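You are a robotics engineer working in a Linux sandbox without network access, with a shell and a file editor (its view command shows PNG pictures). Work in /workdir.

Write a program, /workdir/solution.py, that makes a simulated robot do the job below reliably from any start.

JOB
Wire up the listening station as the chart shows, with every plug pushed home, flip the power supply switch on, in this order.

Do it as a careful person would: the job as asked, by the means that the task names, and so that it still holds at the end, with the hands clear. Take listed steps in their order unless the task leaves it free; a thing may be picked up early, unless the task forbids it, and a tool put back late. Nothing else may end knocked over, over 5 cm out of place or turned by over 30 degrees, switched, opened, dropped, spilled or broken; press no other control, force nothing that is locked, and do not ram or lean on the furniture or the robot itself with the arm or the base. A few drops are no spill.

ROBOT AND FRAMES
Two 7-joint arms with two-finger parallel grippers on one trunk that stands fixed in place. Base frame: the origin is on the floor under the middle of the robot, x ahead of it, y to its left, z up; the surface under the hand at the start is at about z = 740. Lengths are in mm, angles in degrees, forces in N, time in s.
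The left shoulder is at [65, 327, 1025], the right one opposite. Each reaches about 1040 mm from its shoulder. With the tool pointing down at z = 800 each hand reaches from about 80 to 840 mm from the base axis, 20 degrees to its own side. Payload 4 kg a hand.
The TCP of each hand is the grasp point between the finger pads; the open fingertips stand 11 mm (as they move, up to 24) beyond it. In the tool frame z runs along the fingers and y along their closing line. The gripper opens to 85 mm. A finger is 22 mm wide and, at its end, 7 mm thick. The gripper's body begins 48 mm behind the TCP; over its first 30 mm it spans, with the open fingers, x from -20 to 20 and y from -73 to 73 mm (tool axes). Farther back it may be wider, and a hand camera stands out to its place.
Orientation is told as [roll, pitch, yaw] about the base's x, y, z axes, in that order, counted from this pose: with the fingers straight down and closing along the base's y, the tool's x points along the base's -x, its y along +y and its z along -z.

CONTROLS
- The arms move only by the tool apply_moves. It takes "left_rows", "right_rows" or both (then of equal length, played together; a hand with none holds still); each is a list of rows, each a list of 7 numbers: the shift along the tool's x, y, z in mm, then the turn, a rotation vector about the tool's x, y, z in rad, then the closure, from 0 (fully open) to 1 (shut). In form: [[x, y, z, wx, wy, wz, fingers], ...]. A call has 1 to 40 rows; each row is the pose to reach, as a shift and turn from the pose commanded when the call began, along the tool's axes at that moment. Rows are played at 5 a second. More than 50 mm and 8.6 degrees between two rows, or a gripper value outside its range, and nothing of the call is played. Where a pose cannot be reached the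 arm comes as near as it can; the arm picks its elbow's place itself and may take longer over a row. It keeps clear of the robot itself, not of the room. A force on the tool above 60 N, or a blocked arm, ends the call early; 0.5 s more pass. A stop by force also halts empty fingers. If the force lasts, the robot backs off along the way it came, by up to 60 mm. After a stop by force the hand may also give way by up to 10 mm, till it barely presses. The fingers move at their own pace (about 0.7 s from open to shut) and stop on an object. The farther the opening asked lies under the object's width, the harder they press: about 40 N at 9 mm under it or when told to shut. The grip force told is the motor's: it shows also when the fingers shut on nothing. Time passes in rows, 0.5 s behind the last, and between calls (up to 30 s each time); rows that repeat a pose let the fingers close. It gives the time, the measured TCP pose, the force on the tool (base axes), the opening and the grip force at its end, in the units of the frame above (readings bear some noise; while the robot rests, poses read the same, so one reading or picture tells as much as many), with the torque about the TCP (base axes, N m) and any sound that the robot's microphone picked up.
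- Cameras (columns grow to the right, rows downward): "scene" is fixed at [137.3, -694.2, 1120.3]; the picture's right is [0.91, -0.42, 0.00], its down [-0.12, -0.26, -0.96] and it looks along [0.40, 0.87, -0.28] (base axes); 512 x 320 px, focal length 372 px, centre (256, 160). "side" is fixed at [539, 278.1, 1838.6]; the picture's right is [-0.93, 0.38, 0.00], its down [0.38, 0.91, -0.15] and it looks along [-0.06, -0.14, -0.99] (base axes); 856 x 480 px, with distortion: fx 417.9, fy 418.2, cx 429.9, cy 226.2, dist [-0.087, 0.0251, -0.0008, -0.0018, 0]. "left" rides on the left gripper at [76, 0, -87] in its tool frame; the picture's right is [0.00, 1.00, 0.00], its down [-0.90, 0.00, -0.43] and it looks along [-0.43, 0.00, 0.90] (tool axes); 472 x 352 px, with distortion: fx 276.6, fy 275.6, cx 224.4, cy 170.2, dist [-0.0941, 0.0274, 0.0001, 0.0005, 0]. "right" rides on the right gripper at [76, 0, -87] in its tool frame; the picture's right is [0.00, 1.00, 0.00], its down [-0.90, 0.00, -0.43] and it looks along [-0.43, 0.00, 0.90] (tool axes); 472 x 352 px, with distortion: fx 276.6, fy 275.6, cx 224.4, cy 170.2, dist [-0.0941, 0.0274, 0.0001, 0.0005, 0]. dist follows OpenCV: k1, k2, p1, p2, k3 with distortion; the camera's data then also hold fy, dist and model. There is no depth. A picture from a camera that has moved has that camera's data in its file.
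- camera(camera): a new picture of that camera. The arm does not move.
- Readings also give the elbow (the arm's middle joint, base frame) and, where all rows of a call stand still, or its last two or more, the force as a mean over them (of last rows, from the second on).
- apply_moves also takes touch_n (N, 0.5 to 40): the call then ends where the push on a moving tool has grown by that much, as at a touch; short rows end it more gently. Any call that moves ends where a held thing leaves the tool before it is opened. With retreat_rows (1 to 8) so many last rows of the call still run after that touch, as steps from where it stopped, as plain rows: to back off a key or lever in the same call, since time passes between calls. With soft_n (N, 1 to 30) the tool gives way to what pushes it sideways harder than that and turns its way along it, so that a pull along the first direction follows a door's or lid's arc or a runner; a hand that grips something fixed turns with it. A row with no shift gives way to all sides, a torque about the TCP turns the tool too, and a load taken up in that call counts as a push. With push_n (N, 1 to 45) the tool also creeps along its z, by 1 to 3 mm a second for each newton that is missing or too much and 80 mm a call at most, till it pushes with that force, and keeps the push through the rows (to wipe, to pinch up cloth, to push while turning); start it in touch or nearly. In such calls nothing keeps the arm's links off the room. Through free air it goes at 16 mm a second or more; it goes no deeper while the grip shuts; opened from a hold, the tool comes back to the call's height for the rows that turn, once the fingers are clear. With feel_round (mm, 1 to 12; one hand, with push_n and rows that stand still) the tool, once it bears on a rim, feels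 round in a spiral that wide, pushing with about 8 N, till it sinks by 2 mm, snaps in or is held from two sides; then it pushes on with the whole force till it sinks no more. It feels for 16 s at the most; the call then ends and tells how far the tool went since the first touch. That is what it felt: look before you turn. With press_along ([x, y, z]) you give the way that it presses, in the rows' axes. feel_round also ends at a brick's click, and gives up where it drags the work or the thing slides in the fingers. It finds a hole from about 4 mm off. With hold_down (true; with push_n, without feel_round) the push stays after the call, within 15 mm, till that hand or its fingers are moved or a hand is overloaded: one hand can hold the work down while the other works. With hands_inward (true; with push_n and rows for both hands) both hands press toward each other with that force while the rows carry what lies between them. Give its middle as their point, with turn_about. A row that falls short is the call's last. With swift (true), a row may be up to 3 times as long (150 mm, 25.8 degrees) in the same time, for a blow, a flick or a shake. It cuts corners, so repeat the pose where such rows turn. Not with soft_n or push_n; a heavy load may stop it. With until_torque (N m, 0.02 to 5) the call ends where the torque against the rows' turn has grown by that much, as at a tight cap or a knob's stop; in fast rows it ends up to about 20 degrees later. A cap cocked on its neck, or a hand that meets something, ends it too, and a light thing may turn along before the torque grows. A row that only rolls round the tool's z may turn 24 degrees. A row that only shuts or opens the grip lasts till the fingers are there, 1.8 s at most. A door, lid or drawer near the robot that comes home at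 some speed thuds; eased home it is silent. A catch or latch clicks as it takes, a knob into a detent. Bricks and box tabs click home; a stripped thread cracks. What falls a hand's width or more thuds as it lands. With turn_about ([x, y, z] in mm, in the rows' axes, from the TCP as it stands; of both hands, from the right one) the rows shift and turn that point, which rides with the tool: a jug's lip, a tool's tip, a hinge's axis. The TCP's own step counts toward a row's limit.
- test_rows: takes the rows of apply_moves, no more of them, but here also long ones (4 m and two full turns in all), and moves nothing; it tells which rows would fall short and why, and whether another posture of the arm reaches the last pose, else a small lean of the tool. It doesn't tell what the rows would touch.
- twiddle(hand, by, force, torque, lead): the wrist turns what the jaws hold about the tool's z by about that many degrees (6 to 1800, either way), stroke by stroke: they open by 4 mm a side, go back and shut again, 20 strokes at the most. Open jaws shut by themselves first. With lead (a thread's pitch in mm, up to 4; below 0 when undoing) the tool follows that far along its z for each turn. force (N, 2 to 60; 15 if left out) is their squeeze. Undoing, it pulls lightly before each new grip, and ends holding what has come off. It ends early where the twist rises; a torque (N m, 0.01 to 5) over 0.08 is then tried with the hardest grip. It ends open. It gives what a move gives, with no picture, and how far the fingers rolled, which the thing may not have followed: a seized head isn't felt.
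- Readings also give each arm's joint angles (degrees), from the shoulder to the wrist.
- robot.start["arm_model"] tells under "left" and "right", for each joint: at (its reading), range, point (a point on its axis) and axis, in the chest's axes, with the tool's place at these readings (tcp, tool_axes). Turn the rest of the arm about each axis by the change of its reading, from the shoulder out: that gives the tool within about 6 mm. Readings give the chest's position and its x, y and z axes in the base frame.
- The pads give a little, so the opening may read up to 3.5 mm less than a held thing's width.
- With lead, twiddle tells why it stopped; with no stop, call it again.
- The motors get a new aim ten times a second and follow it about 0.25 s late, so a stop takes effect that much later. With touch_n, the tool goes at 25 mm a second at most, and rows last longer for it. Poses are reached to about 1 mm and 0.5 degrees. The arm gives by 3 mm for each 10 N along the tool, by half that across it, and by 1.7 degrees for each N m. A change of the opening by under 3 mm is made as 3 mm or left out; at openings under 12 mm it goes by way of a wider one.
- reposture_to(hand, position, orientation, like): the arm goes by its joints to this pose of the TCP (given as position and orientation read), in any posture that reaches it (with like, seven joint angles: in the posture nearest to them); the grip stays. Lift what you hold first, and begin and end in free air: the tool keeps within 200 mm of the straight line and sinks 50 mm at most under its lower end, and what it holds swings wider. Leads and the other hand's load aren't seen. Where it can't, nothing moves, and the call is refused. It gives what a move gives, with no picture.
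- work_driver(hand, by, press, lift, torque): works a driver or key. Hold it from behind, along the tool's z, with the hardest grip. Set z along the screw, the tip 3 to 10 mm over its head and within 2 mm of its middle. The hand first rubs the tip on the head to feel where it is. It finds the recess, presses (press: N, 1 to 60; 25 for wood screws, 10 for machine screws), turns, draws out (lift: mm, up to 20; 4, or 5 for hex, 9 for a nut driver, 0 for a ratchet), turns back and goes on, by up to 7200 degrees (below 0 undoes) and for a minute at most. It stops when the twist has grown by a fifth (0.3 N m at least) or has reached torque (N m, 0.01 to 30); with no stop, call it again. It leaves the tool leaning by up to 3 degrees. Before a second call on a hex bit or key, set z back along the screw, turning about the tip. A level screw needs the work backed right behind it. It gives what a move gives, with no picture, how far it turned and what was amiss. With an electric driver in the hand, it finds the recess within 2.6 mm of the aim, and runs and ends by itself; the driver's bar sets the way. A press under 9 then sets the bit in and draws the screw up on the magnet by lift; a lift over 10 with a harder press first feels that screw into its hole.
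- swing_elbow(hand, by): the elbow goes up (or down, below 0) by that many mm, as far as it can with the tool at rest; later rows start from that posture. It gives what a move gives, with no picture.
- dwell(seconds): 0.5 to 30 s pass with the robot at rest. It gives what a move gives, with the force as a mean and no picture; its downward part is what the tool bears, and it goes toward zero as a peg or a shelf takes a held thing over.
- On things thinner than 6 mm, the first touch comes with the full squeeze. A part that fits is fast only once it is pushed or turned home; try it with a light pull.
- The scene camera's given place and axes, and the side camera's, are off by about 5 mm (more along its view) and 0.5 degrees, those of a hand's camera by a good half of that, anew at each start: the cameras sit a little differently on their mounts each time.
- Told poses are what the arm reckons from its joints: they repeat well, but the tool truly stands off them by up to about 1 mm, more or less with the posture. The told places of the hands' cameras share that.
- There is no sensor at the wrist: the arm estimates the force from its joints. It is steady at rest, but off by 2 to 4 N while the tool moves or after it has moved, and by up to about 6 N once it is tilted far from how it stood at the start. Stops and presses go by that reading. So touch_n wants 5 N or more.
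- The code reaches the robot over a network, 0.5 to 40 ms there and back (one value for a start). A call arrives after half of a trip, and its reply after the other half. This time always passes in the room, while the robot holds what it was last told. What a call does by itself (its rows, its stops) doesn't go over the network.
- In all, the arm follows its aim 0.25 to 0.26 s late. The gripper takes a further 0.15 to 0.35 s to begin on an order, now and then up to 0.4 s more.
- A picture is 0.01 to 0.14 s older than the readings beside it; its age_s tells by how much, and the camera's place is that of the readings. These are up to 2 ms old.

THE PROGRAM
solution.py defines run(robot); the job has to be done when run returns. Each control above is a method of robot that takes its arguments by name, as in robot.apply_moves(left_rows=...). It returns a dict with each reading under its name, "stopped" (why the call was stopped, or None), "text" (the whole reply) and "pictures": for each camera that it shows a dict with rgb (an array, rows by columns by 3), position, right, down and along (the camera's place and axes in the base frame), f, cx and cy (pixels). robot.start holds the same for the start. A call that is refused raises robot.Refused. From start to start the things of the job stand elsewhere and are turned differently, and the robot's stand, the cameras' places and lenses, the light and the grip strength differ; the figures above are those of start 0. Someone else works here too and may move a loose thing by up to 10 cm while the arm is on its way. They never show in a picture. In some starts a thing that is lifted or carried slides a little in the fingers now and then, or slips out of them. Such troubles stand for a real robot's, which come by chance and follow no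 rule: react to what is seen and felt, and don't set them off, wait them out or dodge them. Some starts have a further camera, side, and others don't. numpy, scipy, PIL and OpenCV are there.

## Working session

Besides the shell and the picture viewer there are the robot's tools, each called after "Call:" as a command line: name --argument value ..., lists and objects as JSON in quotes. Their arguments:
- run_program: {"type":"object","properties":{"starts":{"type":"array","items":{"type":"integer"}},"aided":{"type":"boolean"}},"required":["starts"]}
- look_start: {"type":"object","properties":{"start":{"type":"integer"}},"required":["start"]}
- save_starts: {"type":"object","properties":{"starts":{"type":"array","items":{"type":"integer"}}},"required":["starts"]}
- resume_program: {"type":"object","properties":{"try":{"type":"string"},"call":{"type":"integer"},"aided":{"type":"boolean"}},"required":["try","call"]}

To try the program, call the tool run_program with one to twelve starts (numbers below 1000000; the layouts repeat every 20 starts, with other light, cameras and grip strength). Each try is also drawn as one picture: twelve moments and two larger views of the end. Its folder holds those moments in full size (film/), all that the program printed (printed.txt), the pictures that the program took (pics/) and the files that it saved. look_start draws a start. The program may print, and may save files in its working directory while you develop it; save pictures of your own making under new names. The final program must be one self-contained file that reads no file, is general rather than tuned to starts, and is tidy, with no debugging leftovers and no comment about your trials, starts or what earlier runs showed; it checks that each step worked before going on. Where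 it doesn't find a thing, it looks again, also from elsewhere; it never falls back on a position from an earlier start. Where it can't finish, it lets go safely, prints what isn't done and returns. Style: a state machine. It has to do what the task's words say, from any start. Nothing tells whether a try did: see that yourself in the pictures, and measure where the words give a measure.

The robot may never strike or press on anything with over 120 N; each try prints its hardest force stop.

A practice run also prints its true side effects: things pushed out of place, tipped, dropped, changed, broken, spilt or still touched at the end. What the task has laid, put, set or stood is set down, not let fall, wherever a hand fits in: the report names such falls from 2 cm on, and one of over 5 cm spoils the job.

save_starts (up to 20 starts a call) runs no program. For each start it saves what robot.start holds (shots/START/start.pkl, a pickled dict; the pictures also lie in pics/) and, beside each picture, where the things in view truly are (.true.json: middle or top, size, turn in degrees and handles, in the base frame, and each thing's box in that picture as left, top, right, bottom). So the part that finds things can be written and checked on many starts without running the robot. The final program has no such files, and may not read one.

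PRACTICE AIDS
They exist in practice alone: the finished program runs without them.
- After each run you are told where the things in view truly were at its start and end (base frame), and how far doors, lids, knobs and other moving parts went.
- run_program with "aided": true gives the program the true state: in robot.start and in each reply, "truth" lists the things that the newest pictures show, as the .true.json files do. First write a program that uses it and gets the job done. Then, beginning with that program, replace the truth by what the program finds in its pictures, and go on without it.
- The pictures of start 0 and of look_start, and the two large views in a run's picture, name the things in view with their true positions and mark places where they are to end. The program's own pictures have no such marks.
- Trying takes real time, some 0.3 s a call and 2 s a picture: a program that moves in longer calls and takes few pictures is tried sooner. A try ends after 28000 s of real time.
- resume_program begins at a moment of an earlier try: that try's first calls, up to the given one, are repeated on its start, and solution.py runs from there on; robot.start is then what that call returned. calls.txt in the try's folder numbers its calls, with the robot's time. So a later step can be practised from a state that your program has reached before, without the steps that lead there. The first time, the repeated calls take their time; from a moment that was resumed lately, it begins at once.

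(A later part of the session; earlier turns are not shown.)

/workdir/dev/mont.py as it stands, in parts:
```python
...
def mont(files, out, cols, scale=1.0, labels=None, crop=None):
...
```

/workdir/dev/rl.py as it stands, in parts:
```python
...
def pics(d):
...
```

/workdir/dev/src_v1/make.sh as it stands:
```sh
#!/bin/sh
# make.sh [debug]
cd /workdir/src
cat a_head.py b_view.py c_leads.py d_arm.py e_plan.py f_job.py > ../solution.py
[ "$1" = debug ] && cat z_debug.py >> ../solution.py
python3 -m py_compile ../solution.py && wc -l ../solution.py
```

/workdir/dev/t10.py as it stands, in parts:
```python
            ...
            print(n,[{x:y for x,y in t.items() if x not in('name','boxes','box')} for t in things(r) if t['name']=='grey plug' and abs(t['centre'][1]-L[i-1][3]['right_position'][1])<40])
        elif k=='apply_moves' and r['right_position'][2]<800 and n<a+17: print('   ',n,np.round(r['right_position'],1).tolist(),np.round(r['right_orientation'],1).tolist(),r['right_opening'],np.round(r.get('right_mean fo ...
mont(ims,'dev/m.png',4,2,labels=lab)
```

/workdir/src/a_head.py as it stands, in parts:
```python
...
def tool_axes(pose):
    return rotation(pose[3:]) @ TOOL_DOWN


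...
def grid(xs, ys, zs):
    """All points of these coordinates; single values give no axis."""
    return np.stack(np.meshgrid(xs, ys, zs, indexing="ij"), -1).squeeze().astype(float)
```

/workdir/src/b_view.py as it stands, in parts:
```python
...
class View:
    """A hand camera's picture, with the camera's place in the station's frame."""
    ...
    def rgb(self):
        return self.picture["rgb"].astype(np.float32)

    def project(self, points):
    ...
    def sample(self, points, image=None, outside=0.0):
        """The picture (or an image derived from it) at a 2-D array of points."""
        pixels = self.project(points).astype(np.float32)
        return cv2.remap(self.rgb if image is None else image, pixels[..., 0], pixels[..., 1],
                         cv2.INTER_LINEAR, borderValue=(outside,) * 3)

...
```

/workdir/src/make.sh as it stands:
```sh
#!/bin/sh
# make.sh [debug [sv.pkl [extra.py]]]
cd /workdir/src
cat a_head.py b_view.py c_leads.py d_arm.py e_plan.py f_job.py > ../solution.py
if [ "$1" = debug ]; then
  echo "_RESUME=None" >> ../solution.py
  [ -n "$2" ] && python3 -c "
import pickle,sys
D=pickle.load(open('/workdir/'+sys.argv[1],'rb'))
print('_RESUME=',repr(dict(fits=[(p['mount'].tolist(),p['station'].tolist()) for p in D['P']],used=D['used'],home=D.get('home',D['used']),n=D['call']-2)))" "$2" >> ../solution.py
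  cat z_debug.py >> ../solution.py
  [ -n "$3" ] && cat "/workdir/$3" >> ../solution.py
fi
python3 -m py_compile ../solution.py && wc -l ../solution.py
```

```bash
cd /workdir; cat src/f_job.py
```

```text
# -------------------------------------------------------------------------------- the job

SEARCH_POSES = [(430, 250, 1080, -12), (380, 330, 1120, -22), (470, 200, 1120, 0)]   # x, y, z, pitch
CALIBRATION_POSES = [(-70, 0, 130, 0, 0, 0), (-70, 0, 110, 25, -20, 0), (-70, 40, 95, 0, -25, -35),
                     (-55, 0, 70, 0, -25, 0), (-70, -40, 95, 0, -25, 35), (-70, 0, 110, -25, -20, 0)]
SURVEY_SHIFTS = [(0, 0, 0), (15, 40, 25), (20, -40, 25)]
CARRY_HEIGHT = 42.0
PUSH_LIMIT = 50.0          # N
PUSH_GIVE = 0.47           # mm that the arm yields for each N when it pushes a plug
MOST_HOPS = 90


class GiveUp(Exception):
    """The job can't be finished."""


@dataclass
class Task:
    """A lead on its way to its sockets, or to a slot aside."""
    colour: str
    slot: int = None
    placed: set = field(default_factory=set, compare=False)   # its plugs that have got there

    @property
    def goals(self):
        return socket_ys(self.colour) if self.slot is None else slot_ys(self.slot)

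    def pending(self, survey):
        """Which of its plugs still have to move."""
        if self.colour not in survey.cables:
            return []
        return [k for k, plug in enumerate(survey.plugs[self.colour])
                if not plug.socket and k not in self.placed
                and (self.slot is None or abs(plug.y - self.goals[k]) >= NEAR_ENOUGH)]

    def is_blocked(self, survey):
        return any(overlap(self.goals[::-1], survey.span(other)) > 10
                   for other in survey.cables if other != self.colour)


@dataclass
class Hop:
    """One plug's way from where it lies to a socket or to a free spot."""
    plug: Plug
    wish: np.ndarray           # where to set it down if it doesn't go into a socket
    socket: str = None
    allowed: object = None     # tells which spots will do
    places: int = None         # which plug of the task's lead it brings to its slot
    arm: Arm = None
    grip: dict = field(default_factory=dict)
    start: np.ndarray = None   # the tool's pose at the grasp
    goal: Plug = None
    offset: float = 0.0        # how much higher than planned the fingers hold it


class Job:
    """The state machine. Each state is a method that returns the next one."""

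    def __init__(self, robot):
        self.rig = Rig(robot)
        self.arms = self.rig.arms
        self.used = set()      # sockets that a plug was pushed into
        self.home = set()      # sockets in which it snapped home
        self.shaken = set()    # sockets in which it was home when something popped
        self.tries = Counter()
        self.survey = self.task = self.hop = self.unfit_arm = self.press_point = None
        self.switched = False

    def count(self, what, most, complaint):
        self.tries[what] += 1
        if self.tries[what] > most:
            raise GiveUp(complaint)
        return self.tries[what] - 1

    # ---- getting ready

    def take_posture(self):
        self.count("posture", 3, "the arms don't get into their working posture")
        if all(arm.take_posture(430, 330) for arm in self.arms[::-1]):
            return self.locate_station
        self.rig.move({arm: [arm.parking_pose()] for arm in self.arms})
        return self.take_posture

    def locate_station(self):
        x, y, z, pitch = SEARCH_POSES[self.count("search", 3, "the station wasn't found")]
        for arm in self.arms:
            arm.station = np.zeros(4)
        self.rig.move({arm: [(x, y * arm.side, z, 0, pitch, 0)] for arm in self.arms}, settle=1)
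        station, match = find_station([arm.picture() for arm in self.arms])
        if match < 0.65:
            return self.locate_station
        for arm in self.arms:
            arm.station = station
        return self.calibrate_cameras

    def calibrate_cameras(self):
        pictures = []
        for pose in CALIBRATION_POSES:
            self.rig.move({arm: [shifted(pose, y=-335 + 205 * arm.side)] for arm in self.arms},
                          settle=1)
            pictures.append([arm.picture() for arm in self.arms])
        fits = calibrate(list(zip(*pictures)), self.arms[0].station)
        if fits is None:
            self.withdraw()
            return self.locate_station
        for arm, fit in zip(self.arms, fits):
            arm.mount, arm.station = fit
        return self.survey_table

    def withdraw(self, shift=(0, 0, 0)):
        """Both hands go up, open, to where they overlook the table."""
        for arm in self.arms:
            arm.opening_asked = FULL_OPENING
        paths = {arm: [shifted((-108, -330 + 275 * arm.side, 300, 0, 10, 0), *shift)]
                 for arm in self.arms}
        self.rig.move(paths, settle=1)
        for arm in self.arms:
            if arm.is_flipped:
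                arm.move(arm.parking_pose())
                arm.take_posture(400, 480)
                self.rig.move(paths, settle=1)

    # ---- deciding

    def survey_table(self):
        for shift in SURVEY_SHIFTS:
            self.withdraw(shift)
            self.survey = Survey([arm.look() for arm in self.arms], self.used)
            plugs = list(itertools.chain(*self.survey.plugs.values()))
            stuck = {plug.socket: plug for plug in plugs if plug.socket}
            if len(plugs) == 2 * len(CHART) and self.home <= set(stuck):
                break
        self.used = set(stuck)
        if self.rig.heard("pop") and self.home <= self.used:
            self.shaken, self.home = self.shaken | self.home, set()
        self.home &= self.used
        self.shaken &= self.used
        if len(self.home) == 2 * len(CHART):
            return self.inspect_switch
        self.count("hops", MOST_HOPS, "the leads don't go where they should")
        for socket in sorted(self.used - self.home):
            self.hop = Hop(stuck[socket], stuck[socket].place - [70, 0], socket)
            return self.inspect_plug
        if not self.survey.cables:
            raise GiveUp("a plug wasn't found")
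        return self.choose_task

    def choose_task(self):
        survey = self.survey
        if self.task and not self.task.pending(survey):
            self.task = None
        clasp = self.task is None and find_clasp(survey)
        if clasp and self.tries["clasps"] < 4:
            self.tries["clasps"] += 1
            self.hop = self.hop_across(*clasp)
            return self.inspect_plug
        if self.task is None or self.task.is_blocked(survey):
            leads = {colour: (tuple(round(plug.y) for plug in survey.plugs[colour]),
                              survey.span(colour),
                              2 if self.used & set(CHART[colour]) else self.tries["aside", colour])
                     for colour in survey.cables}
            task = Task(*plan_moves(leads, {crossing[:2] for crossing in survey.crossings})[0])
            if task != self.task:
                self.task = task
                self.tries["aside", task.colour] += task.slot is not None
        return self.choose_hop if self.task.pending(survey) else self.choose_task

    def choose_hop(self):
        task = self.task
        plugs = self.survey.plugs[task.colour]
        ys = [plug.y for plug in plugs]
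        k, y = next_hop(ys, task.goals, task.pending(self.survey))
        last, side = y == task.goals[k], 1 if k == 0 else -1
        self.hop = Hop(plugs[k], np.array([-70.0 if last else -100.0, y]),
                       allowed=lambda spots: side * (spots[:, 1] - ys[1 - k]) > 50)
        if last and task.slot is None:
            self.hop.socket = CHART[task.colour][k]
        elif last:
            self.hop.places = k
        return self.inspect_plug

    @staticmethod
    def hop_across(plug, cable):
        """A hop that takes a plug into another lead's loop, or out of it."""
        outline = cable.astype(np.float32)

        def depth(point):
            return cv2.pointPolygonTest(outline, (float(point[0]), float(point[1])), True)

        sign = -np.sign(depth(plug.place))
        return Hop(plug, plug.place,
                   allowed=lambda spots: np.array([sign * depth(spot) > 15 for spot in spots]))

    def arrange(self, arms, crowded, test):
        """Choose the hand, its hold and the goal of the hop. Tells whether there is a way."""
        hop, plug = self.hop, self.hop.plug
        yaw = plug.yaw if abs(plug.yaw) < YAW_LIMIT + 20 else wrap(plug.yaw + 180)
        turn = np.clip(yaw, -YAW_LIMIT, YAW_LIMIT) - plug.yaw
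        backwards = turn if abs(turn) > 90 else 0.0
        misses = self.tries["grasp", plug.colour]
        grips = [dict(tilt=tilt, gap=5.0, along=(-2, 7, -9)[misses // 2 % 3]) if crowded
                 else dict(tilt=tilt) for tilt in ((0, -15, 12) if crowded else (-15, -28, 0, 12))]
        holds = [(arm, grip) for grip in grips for arm in arms
                 if arm.reaches(hold_pose(plug, turn=turn, **grip))]
        goals = []
        if hop.socket and not crowded and not backwards:
            goals.append(seated_plug(plug.colour, hop.socket))
        yaws = np.clip([-25, 0, 25], -YAW_LIMIT - backwards, YAW_LIMIT - backwards)
        goals += free_spots(self.survey, plug, hop.wish, yaws, hop.allowed)
        tests = 0
        for goal in goals if holds else []:
            options = []
            for arm, grip in holds:
                ends = [hold_pose(plug, turn=turn, **grip), hold_pose(goal, turn=backwards, **grip)]
                if arm.reaches(ends[1]):
                    strain = max(abs(arm.stretch(end) - 340) for end in ends)
                    options.append((strain + 300 * grips.index(grip), arm, grip, ends))
            for _, arm, grip, (start, end) in sorted(options, key=lambda option: option[0]):
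                way = [shifted(start, z=CARRY_HEIGHT), start, *self.carry_path(start, end, goal), end]
                if not test or arm.can_follow(*way):
                    hop.arm, hop.goal, hop.grip = arm, goal, dict(grip, turn=backwards)
                    hop.start = start
                    return True
                tests += 1
                if tests > 25:
                    return False
        return False

    @staticmethod
    def carry_path(start, end, goal):
        """Up, along the table clear of the devices, and down to just short of the goal."""
        height = min(start[2], end[2]) + CARRY_HEIGHT - (22 if goal.socket and start[2] > 45 else 0)
        path = [start.copy(), start.copy(), end.copy(), end.copy(), end.copy()]
        path[1][0], path[2][0] = min(start[0], -80), min(end[0] - 25, -80)
        if goal.socket:
            path[3][0] = path[4][0] = end[0] - PLUGS[goal.colour].tip - 12
        else:
            path[4][2] += 12
        for pose in path[:4]:
            pose[2] = height
        return path

    # ---- one hop

    def inspect_plug(self):
        hop, colour = self.hop, self.hop.plug.colour
        misses = self.count(("grasp", colour), 12, f"the {colour} plug can't be picked up")
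        fit_arms = [arm for arm in self.arms if arm is not self.unfit_arm]
        if not (self.arrange(fit_arms, False, False) or self.arrange(self.arms, True, False)):
            raise GiveUp(f"the {colour} plug is out of reach")
        arm = hop.arm
        idle = self.arms[arm is self.arms[0]]
        arm.opening_asked = PLUGS[colour].width + 14
        self.rig.move({arm: [viewing_pose(arm, hop.plug.place, hop.start[5])],
                       idle: [idle.parking_pose()]}, settle=1)
        careful = False
        if not hop.plug.socket:
            view = arm.look()
            plug = fit_plug(view, colour, hop.plug.place, hop.plug.yaw + np.arange(-12, 13, 2), 9, 0.5)
            if plug.score < (0.5 if misses < 2 else 0.2):
                return self.survey_table
            hop.plug.place, hop.plug.yaw = plug.place, plug.yaw
            careful = is_crowded(view, plug) or plug.score < 0.5 or misses > 2
        self.unfit_arm = None if self.arrange([arm], careful, True) else arm
        return self.survey_table if self.unfit_arm else self.grasp_plug

    def grasp_plug(self):
        hop, arm, kind = self.hop, self.hop.arm, PLUGS[self.hop.plug.colour]
        if not arm.move(shifted(hop.start, z=60), shifted(hop.start, z=20), step=35):
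            return self.let_go
        if arm.move(hop.start, touch_n=12):
            arm.place(hop.start, 1.2)
        careful = "gap" in hop.grip
        if arm.pose[2] > hop.start[2] + (12 if careful else 2.5):
            return self.let_go
        opening = arm.grip(0)
        if not self.is_holding():
            self.used.discard(hop.plug.socket)
        if not (3 < opening < 30 if careful else abs(opening - kind.width) < 2.5):
            return self.let_go
        hop.offset = arm.pose[2] - hop.start[2]
        return self.insert_plug if hop.plug.socket else self.carry_plug

    def goal_pose(self):
        return shifted(hold_pose(self.hop.goal, **self.hop.grip), z=self.hop.offset)

    def is_holding(self):
        return self.hop.arm.reading("opening") > 3

    def carry_plug(self):
        hop, arm = self.hop, self.hop.arm
        path = self.carry_path(arm.pose, self.goal_pose(), hop.goal)
        arrived = arm.move(*path, step=25, settle=1)
        if not self.is_holding():
            return self.let_go
        self.tries["grasp", hop.plug.colour] = 0
        if not arrived:
            return self.set_aside
        return self.insert_plug if hop.goal.socket else self.set_down

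    def set_down(self):
        hop, arm = self.hop, self.hop.arm
        arm.move(self.goal_pose(), touch_n=10)
        if hop.places is not None and self.is_holding():
            self.task.placed.add(hop.places)
        return self.let_go

    def set_aside(self):
        """Lay the held plug down on the nearest free spot, to be picked up afresh."""
        hop, arm = self.hop, self.hop.arm
        here = arm.pose
        wish = np.array([min(here[0], -90), here[1]])
        yaw = here[5] - hop.grip["turn"]
        for hop.goal in free_spots(self.survey, hop.plug, wish, [yaw], hop.allowed):
            if arm.reaches(self.goal_pose()):
                break
        end = self.goal_pose()
        arm.move([*end[:2], here[2] + 15, *end[3:]], shifted(end, z=12), step=20)
        hop.places = None
        return self.set_down

    def insert_plug(self):
        hop, arm, socket = self.hop, self.hop.arm, self.hop.goal.socket
        kind, seat = PLUGS[hop.plug.colour], self.goal_pose()
        attempt = self.count(("insert", socket), 7, f"the plug doesn't go into {socket}")
        self.used.add(socket)
        if hop.plug.socket and (self.push(seat) or socket in self.shaken):
            return self.mark_home
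        aims = [(0, 0)] + ([(0, 2), (0, -2), (2, 0), (-2, 0)] if attempt % 2 else [])
        for y, z in aims:
            front = shifted(seat, -kind.tip - 12, y, z)
            if arm.pose[0] > front[0] + 3:
                arm.nudge(x=front[0] - arm.pose[0], step=6)
            if not self.is_holding():
                return self.let_go
            arm.place(front)
            if (y, z) == (0, 0):
                seen = find_socket(arm.look(), socket, 5)
                seat[1] += 0 if seen is None else np.clip(seen[1] - SOCKETS[socket][0], -2, 2)
            arm.place(shifted(seat, -kind.tip - 6, y, z))
            if self.push(shifted(seat, 0, y, z)):
                return self.mark_home
        arm.nudge(x=seat[0] - kind.tip - 20 - arm.pose[0], step=6)
        return self.set_aside if self.is_holding() else self.let_go

    def push(self, seat):
        """Push on, harder step by step, till the plug has snapped and goes no deeper."""
        arm = self.hop.arm
        rest, aim = arm.force[0], arm.pose[0]
        step, snapped = max(seat[0] - 3 - aim, 4), False
        self.rig.heard("snap")
        while step > 1 and arm.pose[0] < seat[0] + 5:
            before = arm.pose[0]
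            if not arm.nudge(x=step, step=4, settle=1):
                return snapped or self.rig.heard("snap")
            aim += step
            snapped = snapped or self.rig.heard("snap")
            load = rest - arm.force[0]
            if snapped and load > 15 and arm.pose[0] < before + 0.6:
                break
            step = min(5, (PUSH_LIMIT - load) * PUSH_GIVE, seat[0] + 30 - aim)
        arm.nudge(x=min(arm.pose[0] - aim + 1, 0), step=10)
        return snapped or self.rig.heard("snap")

    def mark_home(self):
        self.home.add(self.hop.goal.socket)
        self.shaken.discard(self.hop.goal.socket)
        self.tries["grasp", self.hop.plug.colour] = 0
        return self.let_go

    def let_go(self):
        arm = self.hop.arm
        arm.grip(max(PLUGS[self.hop.plug.colour].width, arm.reading("opening")) + 10
                 if arm.opening_asked == 0 else arm.opening_asked)
        back = -20 * heading(arm.pose[5])
        arm.move(shifted(arm.pose, z=25), shifted(arm.pose, *back, 100))
        return self.survey_table

    # ---- the switch

    def inspect_switch(self):
        """Seen at a slant from the front, the rocker looks a fifth shorter once it is on."""
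        attempt = self.count("switch", 7, "the switch doesn't go on")
        arm, idle = self.arms
        arm.opening_asked = 0
        self.rig.move({arm: [shifted((-20, 0, 61, 0, -25, 0), *SWITCH)], idle: [idle.parking_pose()]},
                      settle=1)
        xs, ys = np.arange(-30, 30, 0.25), np.arange(-20, 20, 0.25)
        red, green, blue = np.moveaxis(arm.look().sample(SWITCH + grid(xs, ys, 3)), -1, 0)
        rocker = red > 1.5 * np.maximum(green, blue)
        xs, ys = xs[rocker.sum(1) > 40], ys[rocker.sum(0) > 60]
        if len(xs) < 90 or len(ys) < 50:
            self.withdraw()
            return self.calibrate_cameras
        if self.press_point is not None and len(xs) * 0.25 < 36:
            self.switched = True
            self.withdraw()
            return None
        self.press_point = SWITCH + [xs.mean() + (7.5, 9.5, 6)[attempt % 3], ys.mean(), 0]
        return self.press_switch

    def press_switch(self):
        """Press the rocker's far end with the edge of the shut fingers till it bottoms."""
        arm = self.arms[0]
        pose = shifted((0, 0, 10, 0, -15, 0), *self.press_point)
        pose = shifted(pose, *(tool_axes(pose) @ [-11, 0, -FINGERTIP]))
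        arm.move(shifted(pose, z=20), pose, step=15)
        arm.place(pose)
        rest, touched = arm.force[2], -np.inf
        for _ in range(20):
            if not arm.nudge(z=-2, settle=1):
                break
            load = arm.force[2] - rest
            if load > 3:
                touched = max(touched, arm.pose[2])
            if load > (12 if arm.pose[2] < touched - 2.5 else PUSH_LIMIT - 6):
                break
        arm.nudge(z=45)
        return self.inspect_switch

    # ---- the end

    def abandon(self):
        """Put down what a hand still holds and take both hands away."""
        if self.hop and self.hop.arm and self.hop.arm.opening_asked == 0 and self.is_holding():
            self.set_aside()
            self.set_down()
            self.let_go()
        if self.survey:
            self.withdraw()

    def report(self):
        missing = [f"{colour} plug in {socket}" for colour, sockets in CHART.items()
                   for socket in sockets if socket not in self.home]
        missing += [] if self.switched else ["power supply switched on"]
        print("Not done: " + ", ".join(missing) if missing else "Wired up and switched on.")


def run(robot):
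    job = Job(robot)
    state = job.take_posture
    try:
        while state:
            state = state()
    except (GiveUp, robot.Refused) as reason:
        print(f"Stopping: {reason}")
        job.abandon()
    job.report()
```

```bash
cd /workdir; cat src/z_debug.py; cat dev/svs.py dev/rl.py dev/t9.py; cat dev/t3.py
```

```text
# ======================= development wrapper (not part of the final program) =======================
import pickle as _pk, time as _time, traceback as _tb
def _things(r):
    t=r.get('truth') or []
    return t if isinstance(t,list) else t['things']
class _Proxy:
    def __init__(s,r): s._r=r; s.start=r.start; s.Refused=r.Refused; s.n=0; s.truth=[]; s.log=[]; s.job=None
    def __getattr__(s,k):
        f=getattr(s._r,k)
        def g(**kw):
            s.n+=1; r=f(**kw)
            if k=='camera': s.truth=_things(r)
            s.log.append((s.n,k,kw,{a:b for a,b in r.items() if a!='pictures'}))
            odd=[a for a in r if 'reach' in a or 'short' in a]
            if k=='apply_moves' and (odd or (r['stopped'] and 'touch_n' not in kw) or ('heard' in r and r['heard'] not in('snap',))): print('      ! call',s.n,r['stopped'],odd,r.get('heard'))
            if k=='reposture_to' and s.n>2: print('      ! reposture',s.n,kw['hand'],r['stopped'])
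            if k=='test_rows' and 'fall short' in r['text']: s.short=getattr(s,'short',0)+1; s.short%26==1 and print('      ! test',r['text'][:130])
            return r
        return g
def _true_plugs(px,arm,col):
    out=[]
    for t in px.truth:
        if t['name']==col+' plug':
            c=(np.array(t['centre'],float)-arm.station[:3])@rotation([0,0,arm.station[3]]); yaw=wrap(t['yaw']+90)
            out.append((np.append(c[:2]+heading(yaw)*(5-PLUGS[col].tip/2),c[2]),yaw,t['tilt']))
    return out
def _f(a,n=0): return np.round(np.asarray(a,float),n).tolist() if n else np.round(np.asarray(a,float)).astype(int).tolist()
def _make(robot):
    px=_Proxy(robot); job=Job(px); state=job.take_posture
    if _RESUME:
        for a,(m,st) in zip(job.arms,_RESUME['fits']): a.mount=np.array(m); a.station=np.array(st)
        job.used=set(_RESUME['used']); job.home=set(_RESUME['home']); px.n=_RESUME['n']; state=job.survey_table
    return px,job,state
def run(robot):
    px,job,state=_make(robot)
    import os
    push0=job.push
    def push(seat):
        n=len(px.log); a=job.hop.arm; p0=a.pose; col=job.hop.plug.colour
        T=_true_plugs(px,a,col); msg=''
        if T:
            c,yaw,tilt=min(T,key=lambda t:np.linalg.norm(t[0]-p0[:3])); msg='yz %s yaw %d tilt %d'%(_f([c[1]-SOCKETS[job.hop.goal.socket][0],c[2]-30],1),yaw,tilt)
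        ok=push0(seat)
        L=[(round(float(a.from_base([*r[a.name+'_position'],0,0,0])[0]-seat[0]),1),round(r.get(a.name+'_mean force',r[a.name+'_wrist_force'])[0]),*(['S'] if 'heard' in r else [])) for _,k,kw,r in px.log[n:]]
        print('      push',ok,'dy',round(seat[1]-job.goal_pose()[1],1),msg,[l for l in L if len(l)>2]+L[-2:-1] if ok else L); return ok
    job.push=push
    try:
        while state:
            name=state.__name__; n0=px.n; t0=_time.process_time(); state=state(); cpu=_time.process_time()-t0; h=job.hop; nx=state and state.__name__
            tag='%4.0fs #%d'%(job.rig.reply['time'],px.n)
            if name=='calibrate_cameras': print(tag,[_f(np.r_[a.mount,a.station],2) for a in job.arms])
            elif name=='survey_table':
                sv=job.survey
                _pk.dump(dict(P=[dict(v.picture,mount=a.mount,station=a.station) for v,a in zip(sv.views,job.arms)],used=set(job.used),home=set(job.home),call=px.n,truth=px.truth),open('sv_%03d.pkl'%px.n,'wb'))
                low=[(p.colour,_f(p.place),round(p.score,2)) for pl in sv.plugs.values() for p in pl if not p.socket and p.score<.55]
                miss=[c for c,pl in sv.plugs.items() if len(pl)<2]
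                note=' '.join(str(x) for x in ([o[0]+'>'+u[0] for o,u,_ in sv.crossings] or '',low or '',('MISSING',miss) if miss else '',('NOT HOME',job.used-job.home) if job.home!=job.used else '') if x)
                last='sv%d h%d %s'%(px.n,len(job.home),note)
                if nx=='inspect_switch': print(tag,last)
            elif name=='inspect_plug':
                print(tag.split()[0],last,'|',job.task and job.task.slot,h.plug.colour,_f([*h.plug.place,h.plug.yaw]),'->',h.goal and (h.goal.socket or _f([*h.goal.place,h.goal.yaw])),h.arm.name[0],{k:v for k,v in h.grip.items() if (k,v) not in (('tilt',-15),('turn',0))} or '',nx if nx!='grasp_plug' else '')
            elif name=='grasp_plug' and (nx!='carry_plug' or abs(h.offset)>1.3 or abs(h.arm.reading('opening')-PLUGS[h.plug.colour].width)>.6): print(tag,'   grasp ->',nx,'opening',h.arm.reading('opening'),'dz',round(h.arm.pose[2]-h.start[2],1),'F',_f(h.arm.force))
            elif name=='carry_plug' and (nx not in('insert_plug','set_down') or np.abs(h.arm.force).max()>5 or abs(h.arm.reading('opening')-PLUGS[h.plug.colour].width)>.6): print(tag,'   carry ->',nx,'opening',h.arm.reading('opening'),'F',_f(h.arm.force))
            elif name in('set_aside','inspect_switch','press_switch','locate_station'): print(tag,name,'->',nx)
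    except (GiveUp, robot.Refused) as reason:
        print('Stopping:',reason); job.abandon()
    except Exception: print(_tb.format_exc())
    finally: _pk.dump(px.log,open('log.pkl','wb'))
    job.report()
import sys,glob,pickle; sys.path[:0]=['/workdir','/workdir/dev']
import numpy as np, solution as S, cv2
from mont import mont
COL=dict(yellow=(255,160,0),red=(255,0,255),grey=(0,0,0),blue=(0,255,255),white=(120,120,255))
def load(f):
    D=pickle.load(open(f,'rb')); V=[S.View(p,p['mount'],p['station']) for p in D['P']]
    return V,D
def ortho(V,res=1.5,seam=None):
    G=S.grid(np.arange(40,-310,-res),np.arange(280,-900,-res),3)
    seam=(V[0].position[1]+V[1].position[1])/2
    return np.ascontiguousarray(np.where(G[...,1:2]>seam,V[0].sample(G),V[1].sample(G)).clip(0,255).astype(np.uint8))
def draw(sv,res=1.5,marks=True):
    im=ortho(sv.views,res)
    px=lambda p:(int((280-p[1])/res),int((40-p[0])/res))
    if marks:
      for c,cab in sv.cables.items():
        for p in cab[::4]: cv2.circle(im,px(p),0,COL[c],1)
      for c,pl in sv.plugs.items():
        for p in pl: cv2.arrowedLine(im,px(p.point(16)),px(p.point(45)),COL[c],1)
      for o,u,p in sv.crossings: cv2.circle(im,px(p),6,COL[o],1)
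    return im
if __name__=='__main__':
    d=sys.argv[1]; F=sorted(glob.glob(d+'/sv_*.pkl'))
    if len(sys.argv)>2: F=[f for f in F if any(int(f.split('_')[-1][:-4])==int(a) for a in sys.argv[2:])]
    ims=[]
    for f in F:
        V,D=load(f); ims.append(draw(S.Survey(V,D['used'])))
    mont(ims,'dev/m.png',2,1,labels=[f.split('_')[-1][:-4] for f in F])
from svs import *
import json
from PIL import Image
def pics(d):
    "call number -> View, for every camera call of a run"
    L=pickle.load(open(f'{d}/log.pkl','rb')); D=pickle.load(open(sorted(glob.glob(d+'/sv_*.pkl'))[0],'rb'))
    fit=dict(zip(('left','right'),[(p['mount'],p['station']) for p in D['P']])); out={}
    for h in fit:
        C=[n for n,k,kw,r in L if k=='camera' and kw['camera']==h]
        F=sorted(glob.glob(f'{d}/pics/*_{h}.png'),key=lambda f:int(f.split('/')[-1].split('_')[0]))[-len(C):]
        for n,f in zip(C,F): out[n]=(h,f)
    def view(n):
        h,f=out[n]; j=json.load(open(f[:-4]+'.json'))
        p={k:(np.array(v) if isinstance(v,list) else v) for k,v in j.items()}; p['rgb']=np.array(Image.open(f).convert('RGB'))
        return S.View(p,*fit[h])
    return L,fit,out,view
def things(r):
    t=r.get('truth') or []; return t if isinstance(t,list) else t['things']
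from rl import *
Q={};R=[];ims=[]
for d in sorted(glob.glob('runs/01[24]_start*')):
    L,fit,out,view=pics(d); Y=round(fit['left'][1][1]/5)*5
    for i,(n,k,kw,r) in enumerate(L):
        if k!='camera': continue
        h=kw['camera']; m=L[i-1][3]
        if L[i-1][1]!='apply_moves' or m[h+'_position'][2]>800 or m[h+'_opening']>25: continue
        v=view(n); ty=m[h+'_position'][1]-Y; s=min(S.SOCKETS,key=lambda s:abs(S.SOCKETS[s][0]-ty)); col=[c for c in S.CHART if s in S.CHART[c]][0]
        tcp=(np.array(m[h+'_position'])-fit[h][1][:3])@S.rotation([0,0,fit[h][1][3]])
        T=min((t for t in things(r) if t['name']==col+' plug'),key=lambda t:np.linalg.norm(np.subtract(t['centre'],m[h+'_position'])))
        e=T['centre'][1]-Y-S.SOCKETS[s][0]; seen=S.find_socket(v,s,5); 
        ys=S.SOCKETS[s][0]+np.arange(-24,24.01,.25); G=S.grid(-S.PLUGS[col].tip-12-14+np.arange(-12,10.1,.5),ys,30+S.PLUGS[col].height/2)
        im=np.log(v.sample(G)+10); edges=np.abs(S.ndimage.gaussian_filter1d(im.mean(0),2,axis=0,order=1)).sum(1)
        w=S.PLUGS[col].width/2+5; edges=edges*(np.abs(ys-S.SOCKETS[s][0])<w+3)
        c=np.convolve(edges,edges); m0=len(ys)-1; k0=m0-32+c[m0-32:m0+33].argmax(); py=ys[0]+k0*.125; t=np.zeros(1)
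        if seen is None: print('unseen',d,n,s); continue
        R.append((h=='right',e,seen[1]-S.SOCKETS[s][0],py-S.SOCKETS[s][0],tcp[1]-S.SOCKETS[s][0],t.sum()/4-S.PLUGS[col].width,seen[2]-30,T['centre'][2]-770))
        Q.setdefault((d[-7:],h[0]),[]).append(round(py-tcp[1],1))
        if 'start35' in d and len(ims)<12: ims.append(v.rgb[::-1,::-1][40:260,130:370].astype(np.uint8))
R=np.array(R)
for a in (0,1):
    r=R[R[:,0]==a]; print(a,len(r),'e %.2f/%.2f'%(r[:,1].mean(),r[:,1].std()),'e+dy-tcp %.2f/%.2f'%((r[:,1]+r[:,2]-r[:,4]).mean(),(r[:,1]+r[:,2]-r[:,4]).std()),'e+rel %.2f/%.2f'%((r[:,1]+r[:,2]-r[:,3]).mean(),(r[:,1]+r[:,2]-r[:,3]).std()),'e-tcp %.2f/%.2f'%((r[:,1]-r[:,4]).mean(),(r[:,1]-r[:,4]).std()),'plug-tcp %.2f/%.2f'%((r[:,3]-r[:,4]).mean(),(r[:,3]-r[:,4]).std()),'width %.1f/%.1f'%(r[:,5].mean(),r[:,5].std()),'z %.2f/%.2f'%(r[:,7].mean(),r[:,7].std()),'seenz %.2f/%.2f'%(r[:,6].mean(),r[:,6].std()))
mont(ims,'dev/m.png',6,1.1)

for k,v in Q.items(): print(k,[float(x) for x in v])
from svs import *
import orth, time, old_solution as O
sets=[([pickle.load(open(f'{d}/survey_{h}.pkl','rb')) for h in ('left','right')],set(),d) for d in orth.DIRS]
for f in sorted(glob.glob('runs/011_start0/sv_*.pkl')):
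    D=pickle.load(open(f,'rb')); sets.append((D['P'],D['used'],f))
for P,used,name in sets:
    t=time.time(); a=S.Survey([S.View(p,p['mount'],p['station']) for p in P],used); t=time.time()-t
    b=O.Survey([O.View(p,p['mount'],p['station']) for p in P],used)
    d=[(c,[(p.place.round().tolist(),round(p.score,2),p.socket) for p in a.plugs[c]]) for c in S.CHART if len(a.plugs[c])!=len(b.plugs[c]) or any(np.linalg.norm(p.place-q.place)>(3 if not p.socket else 15) for p,q in zip(a.plugs[c],b.plugs[c]))]
    ca,cb=[sorted(x[:2] for x in s.crossings) for s in (a,b)]
    if d or ca!=cb: print(name[-11:],'%.1f'%t,d,ca if ca!=cb else '',cb if ca!=cb else '')
    if 'start' in name[-11:]:
        leads={c:(tuple(round(p.y) for p in a.plugs[c]),a.span(c),0) for c in a.cables}; t=time.time()
        print(name[-8:],[(c[0],s) for c,s in S.plan_moves(leads,{x[:2] for x in a.crossings})],'%.1f'%(time.time()-t))
```

```bash
cd /workdir; ls runs/014_start27 | head -80; cat runs/014_start27/printed.txt | cut -c1-220 | head -150
```

```text
calls.txt
film
film.png
log.pkl
pics
printed.txt
solution.py
sv_026.pkl
sv_039.pkl
sv_052.pkl
sv_065.pkl
sv_078.pkl
sv_091.pkl
sv_105.pkl
sv_118.pkl
sv_131.pkl
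sv_144.pkl
sv_168.pkl
sv_191.pkl
sv_196.pkl
sv_201.pkl
sv_214.pkl
  29s #5 locate_station -> calibrate_cameras
  42s #23 [[0.79, 1.72, 4.66, -0.21, -0.32, -0.05, 629.23, 434.63, 739.79, 0.04], [-2.68, -1.99, -3.04, 0.6, -0.35, -0.01, 629.87, 432.46, 740.34, 0.04]]
48s sv26 h0 ['g>y', 'w>r', 'y>g'] | None grey [-133, 18, 7] -> [-196, -61, 0] l  
65s sv39 h0 ['w>r'] | -850 blue [-45, -681, -4] -> [-68, -886, 0] r  
82s sv52 h0 ['w>r'] | -850 blue [-40, -618, 40] -> [-68, -814, 0] r {'tilt': -28} 
101s sv65 h0 ['w>r'] | -670 white [-163, -392, -39] -> [-100, -615, 0] r  
120s sv78 h0  | -670 white [-124, -309, 29] -> [-100, -551, 0] r {'tilt': 0, 'gap': 5.0, 'along': -2} 
136s sv91 h0  | -670 white [-101, -615, -36] -> [-68, -706, 0] r  
154s sv105 h0  | -670 white [-96, -554, 0] -> [-68, -634, 0] r  
170s sv118 h0  | None grey [-195, -61, -4] -> [-100, -224, 0] l  
189s sv131 h0 ['g>y', 'y>g'] | None grey [-104, 68, 45] -> [-60, -157, 25] l  
209s sv144 h0 ['g>y', 'g>y', 'y>g'] | None grey [-99, -220, -25] -> computer video l  
      push True dy -0.5 yz [1.4, 0.2] yaw 1 tilt 90 [(-0.9, -17, 'S'), (3.3, -37)]
237s sv168 h1 ['g>y', 'y>g'] | None grey [-42, -157, -12] -> screen video l  
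      push True dy 0.0 yz [-0.1, 2.2] yaw 0 tilt 80 [(1.4, -30, 'S'), (5.0, -37)]
266s sv191 h2 [('yellow', [-226, -49], 0.35), ('yellow', [-120, -145], 0.53)] | None yellow [-226, -49, 165] -> [-68, 26, 68] l {'tilt': 0, 'turn': np.float64(-180.0)} survey_table
272s sv196 h2 [('yellow', [-183, -64], 0.34), ('yellow', [-120, -145], 0.54)] | None yellow [-183, -64, 135] -> [-68, 26, 68] l {'tilt': 0, 'turn': np.float64(-180.0)} survey_table
278s sv201 h2 [('yellow', [-197, -57], 0.34), ('yellow', [-120, -145], 0.54)] | None yellow [-191, -61, -22] -> [-68, 26, 0] l {'tilt': 0, 'gap': 5.0, 'along': 7} 
 283s #207    grasp -> carry_plug opening 3.3 dz -0.1 F [0, 2, 0]
 286s #208    carry -> set_down opening 3.3 F [-1, 1, 0]
Stopping: the yellow plug is out of reach
Not done: yellow plug in supply out A, yellow plug in screen power, red plug in supply out B, red plug in computer power, blue plug in computer net, blue plug in receiver net, white plug in computer sound, white plug in 
```

```bash
cd /workdir; src/make.sh; python3 dev/svs.py runs/014_start27 26 39 118 131 144 168 191 214
```

```text
1284 ../solution.py
```

View /workdir/dev/m.png

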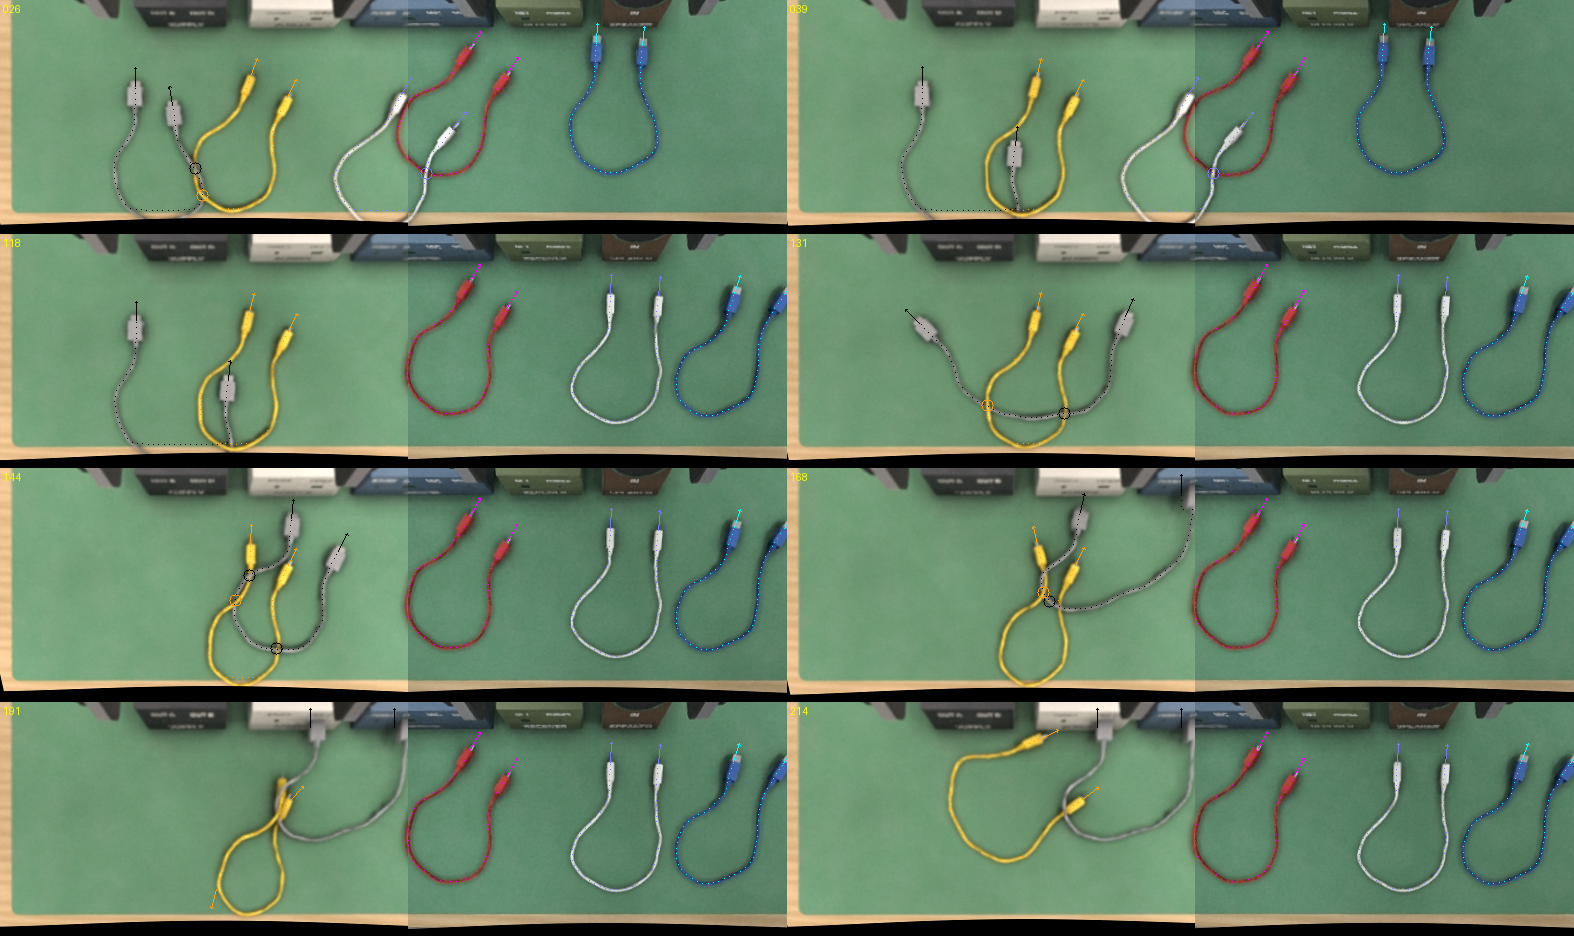

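```bash
cd /workdir; cat dev/mont.py; cat > dev/t11.py <<'E'
from rl import *
ims=[]
for d in ['runs/014_start27','runs/014_start35']:
    L,fit,out,view=pics(d)
    ns=sorted(out)
    print([(n,out[n][0][0]) for n in ns[:20]])
    for n in [ns[1],ns[3],ns[9],ns[17]]: ims.append(view(n).rgb.astype(np.uint8))
mont(ims,'dev/m.png',4,0.85)
E
python3 dev/t11.py
```

```text
import sys, os
from PIL import Image, ImageDraw
def mont(files, out, cols, scale=1.0, labels=None, crop=None):
    ims=[]
    for i,f in enumerate(files):
        im = Image.open(f).convert('RGB') if isinstance(f,str) else Image.fromarray(f)
        if crop: im=im.crop(crop)
        if scale!=1: im=im.resize((int(im.width*scale),int(im.height*scale)),Image.LANCZOS)
        d=ImageDraw.Draw(im); d.text((3,3),str(labels[i]) if labels else (f[-28:] if isinstance(f,str) else str(i)),fill=(255,255,0))
        ims.append(im)
    w=max(i.width for i in ims); h=max(i.height for i in ims)
    rows=(len(ims)+cols-1)//cols
    M=Image.new('RGB',(w*cols,h*rows))
    for i,im in enumerate(ims): M.paste(im,((i%cols)*w,(i//cols)*h))
    M.save(out)
if __name__=='__main__':
    mont(sys.argv[4:],sys.argv[1],int(sys.argv[2]),float(sys.argv[3]))
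[(4, 'l'), (5, 'r'), (7, 'l'), (8, 'r'), (10, 'l'), (11, 'r'), (13, 'l'), (14, 'r'), (16, 'l'), (17, 'r'), (19, 'l'), (20, 'r'), (22, 'l'), (23, 'r'), (25, 'l'), (26, 'r'), (28, 'l'), (38, 'l'), (39, 'r'), (41, 'r')]
[(4, 'l'), (5, 'r'), (7, 'l'), (8, 'r'), (10, 'l'), (11, 'r'), (13, 'l'), (14, 'r'), (16, 'l'), (17, 'r'), (19, 'l'), (20, 'r'), (22, 'l'), (23, 'r'), (28, 'l'), (29, 'r'), (31, 'l'), (44, 'l'), (45, 'r'), (47, 'l')]
```

View /workdir/dev/m.png

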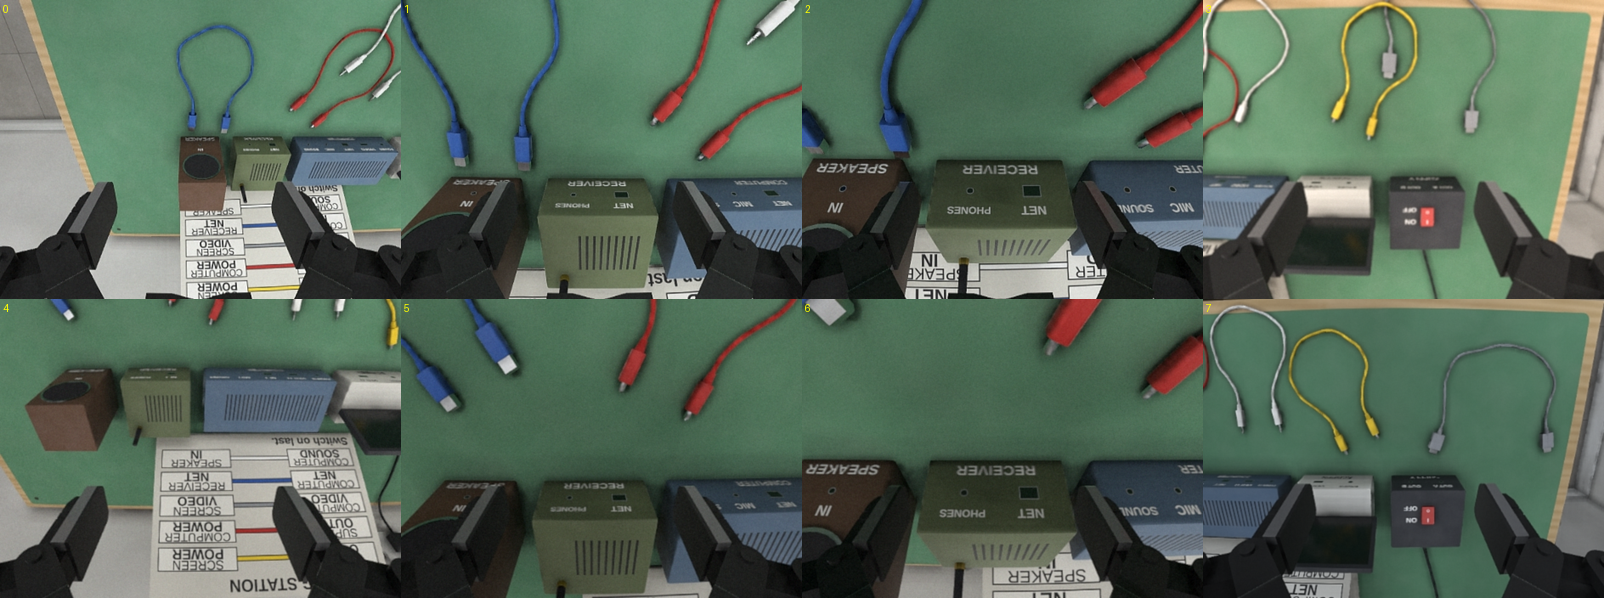

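```bash
cd /workdir; cat > dev/t12.py <<'E'
from rl import *
from scipy import ndimage
def jaws(P,show=None):
    view=S.View(P[0],np.zeros(6),np.zeros(4)); tool=P[0]['tool']
    bright=np.max([cv2.blur(p['rgb'].astype(np.float32).mean(-1),(2,2)) if 0 else p['rgb'].astype(np.float32).mean(-1) for p in P],0)
    ys=np.arange(-70,70.1,.25)
    pts=tool[:3]+S.grid(0,ys,np.arange(-15,25,.5))@S.tool_axes(tool).T
    im=np.log(view.sample(pts,bright)+5)
    e=ndimage.gaussian_filter(im,2,order=(1,0))*(np.abs(ys)>28)[:,None]
    e=np.tanh(e/ .02)
    c=-sum(np.convolve(col,col) for col in e.T); m0=len(ys)-1
    k=c[m0-64:m0+65].argmax()-64
    if show is not None: show.append(np.repeat((np.clip(np.vstack([np.exp(im).T,e.T*100+128]),0,255)).astype(np.uint8)[...,None],3,-1))
    return k*.125, c[m0+k]/(e**2).sum()
ims=[]
for d in sorted(glob.glob('runs/01[24]_start*')):
    L,fit,out,view=pics(d); R={n:r for n,k,kw,r in L}
    for h in fit:
        ns=[n for n in sorted(out) if out[n][0]==h][1:7]; P=[]
        for n in ns:
            p=view(n).picture; r=R[n-1] if h=='left' else R[n-2]; p['tool']=np.array([*r[h+'_position'],*r[h+'_orientation']]); P.append(p)
        y0,q=jaws(P,ims); y1,_=jaws(P[::2]); y2,_=jaws(P[1::2])
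        v=S.View(P[0],fit[h][0],np.zeros(4)); v0=S.View(P[0],np.zeros(6),np.zeros(4)); T=P[0]['tool']; ax=S.tool_axes(T)
        du=v.project(T[:3])[0]-v0.project(T[:3])[0]; s=v0.project(T[:3]+ax[:,1])[0]-v0.project(T[:3])[0]
        st=fit[h][1]
        print(d[-7:],h[0],'jaws %.2f (%.2f %.2f) q %.2f'%(y0,y1,y2,q),'fit %.2f'%(du/s),'diff %.2f'%(y0-du/s),'station y err %.2f'%(st[1]-round(fit['left'][1][1]/5)*5), 'yaw %.2f'%st[3])
mont(ims[:8],'dev/m.png',2,1.3)
E
python3 dev/t12.py
```

```text
start12 l jaws -3.88 (-3.88 -4.62) q 0.73 fit -3.04 diff -0.83 station y err -0.00 yaw -0.02
start12 r jaws 1.62 (1.75 1.75) q 0.76 fit 1.41 diff 0.21 station y err -0.62 yaw -0.02
start15 l jaws -2.50 (-2.50 -2.75) q 0.73 fit -2.28 diff -0.22 station y err 1.10 yaw -0.02
start15 r jaws 3.50 (3.62 3.38) q 0.73 fit 1.99 diff 1.51 station y err 0.13 yaw -0.02
_start5 l jaws 0.62 (0.62 0.12) q 0.71 fit 0.69 diff -0.06 station y err 0.82 yaw -0.02
_start5 r jaws -0.62 (-0.62 -1.00) q 0.63 fit -0.87 diff 0.25 station y err -0.35 yaw -0.02
start21 l jaws -1.38 (-1.25 -1.38) q 0.67 fit -1.08 diff -0.29 station y err -0.05 yaw -0.08
start21 r jaws 0.75 (0.75 0.62) q 0.73 fit -0.28 diff 1.03 station y err -0.51 yaw -0.08
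start26 l jaws 2.12 (2.12 1.88) q 0.70 fit 1.77 diff 0.35 station y err 0.59 yaw 0.09
start26 r jaws -0.75 (-0.75 -0.75) q 0.60 fit -1.31 diff 0.56 station y err 0.03 yaw 0.09
start27 l jaws -2.00 (-2.00 -2.12) q 0.81 fit -1.40 diff -0.60 station y err -0.37 yaw 0.04
start27 r jaws 1.00 (0.88 1.50) q 0.58 fit 1.90 diff -0.90 station y err -2.54 yaw 0.04
start35 l jaws 1.25 (1.25 1.00) q 0.74 fit 0.94 diff 0.31 station y err 0.90 yaw 0.00
start35 r jaws 0.25 (0.25 0.38) q 0.66 fit -0.75 diff 1.00 station y err 0.11 yaw 0.00
```

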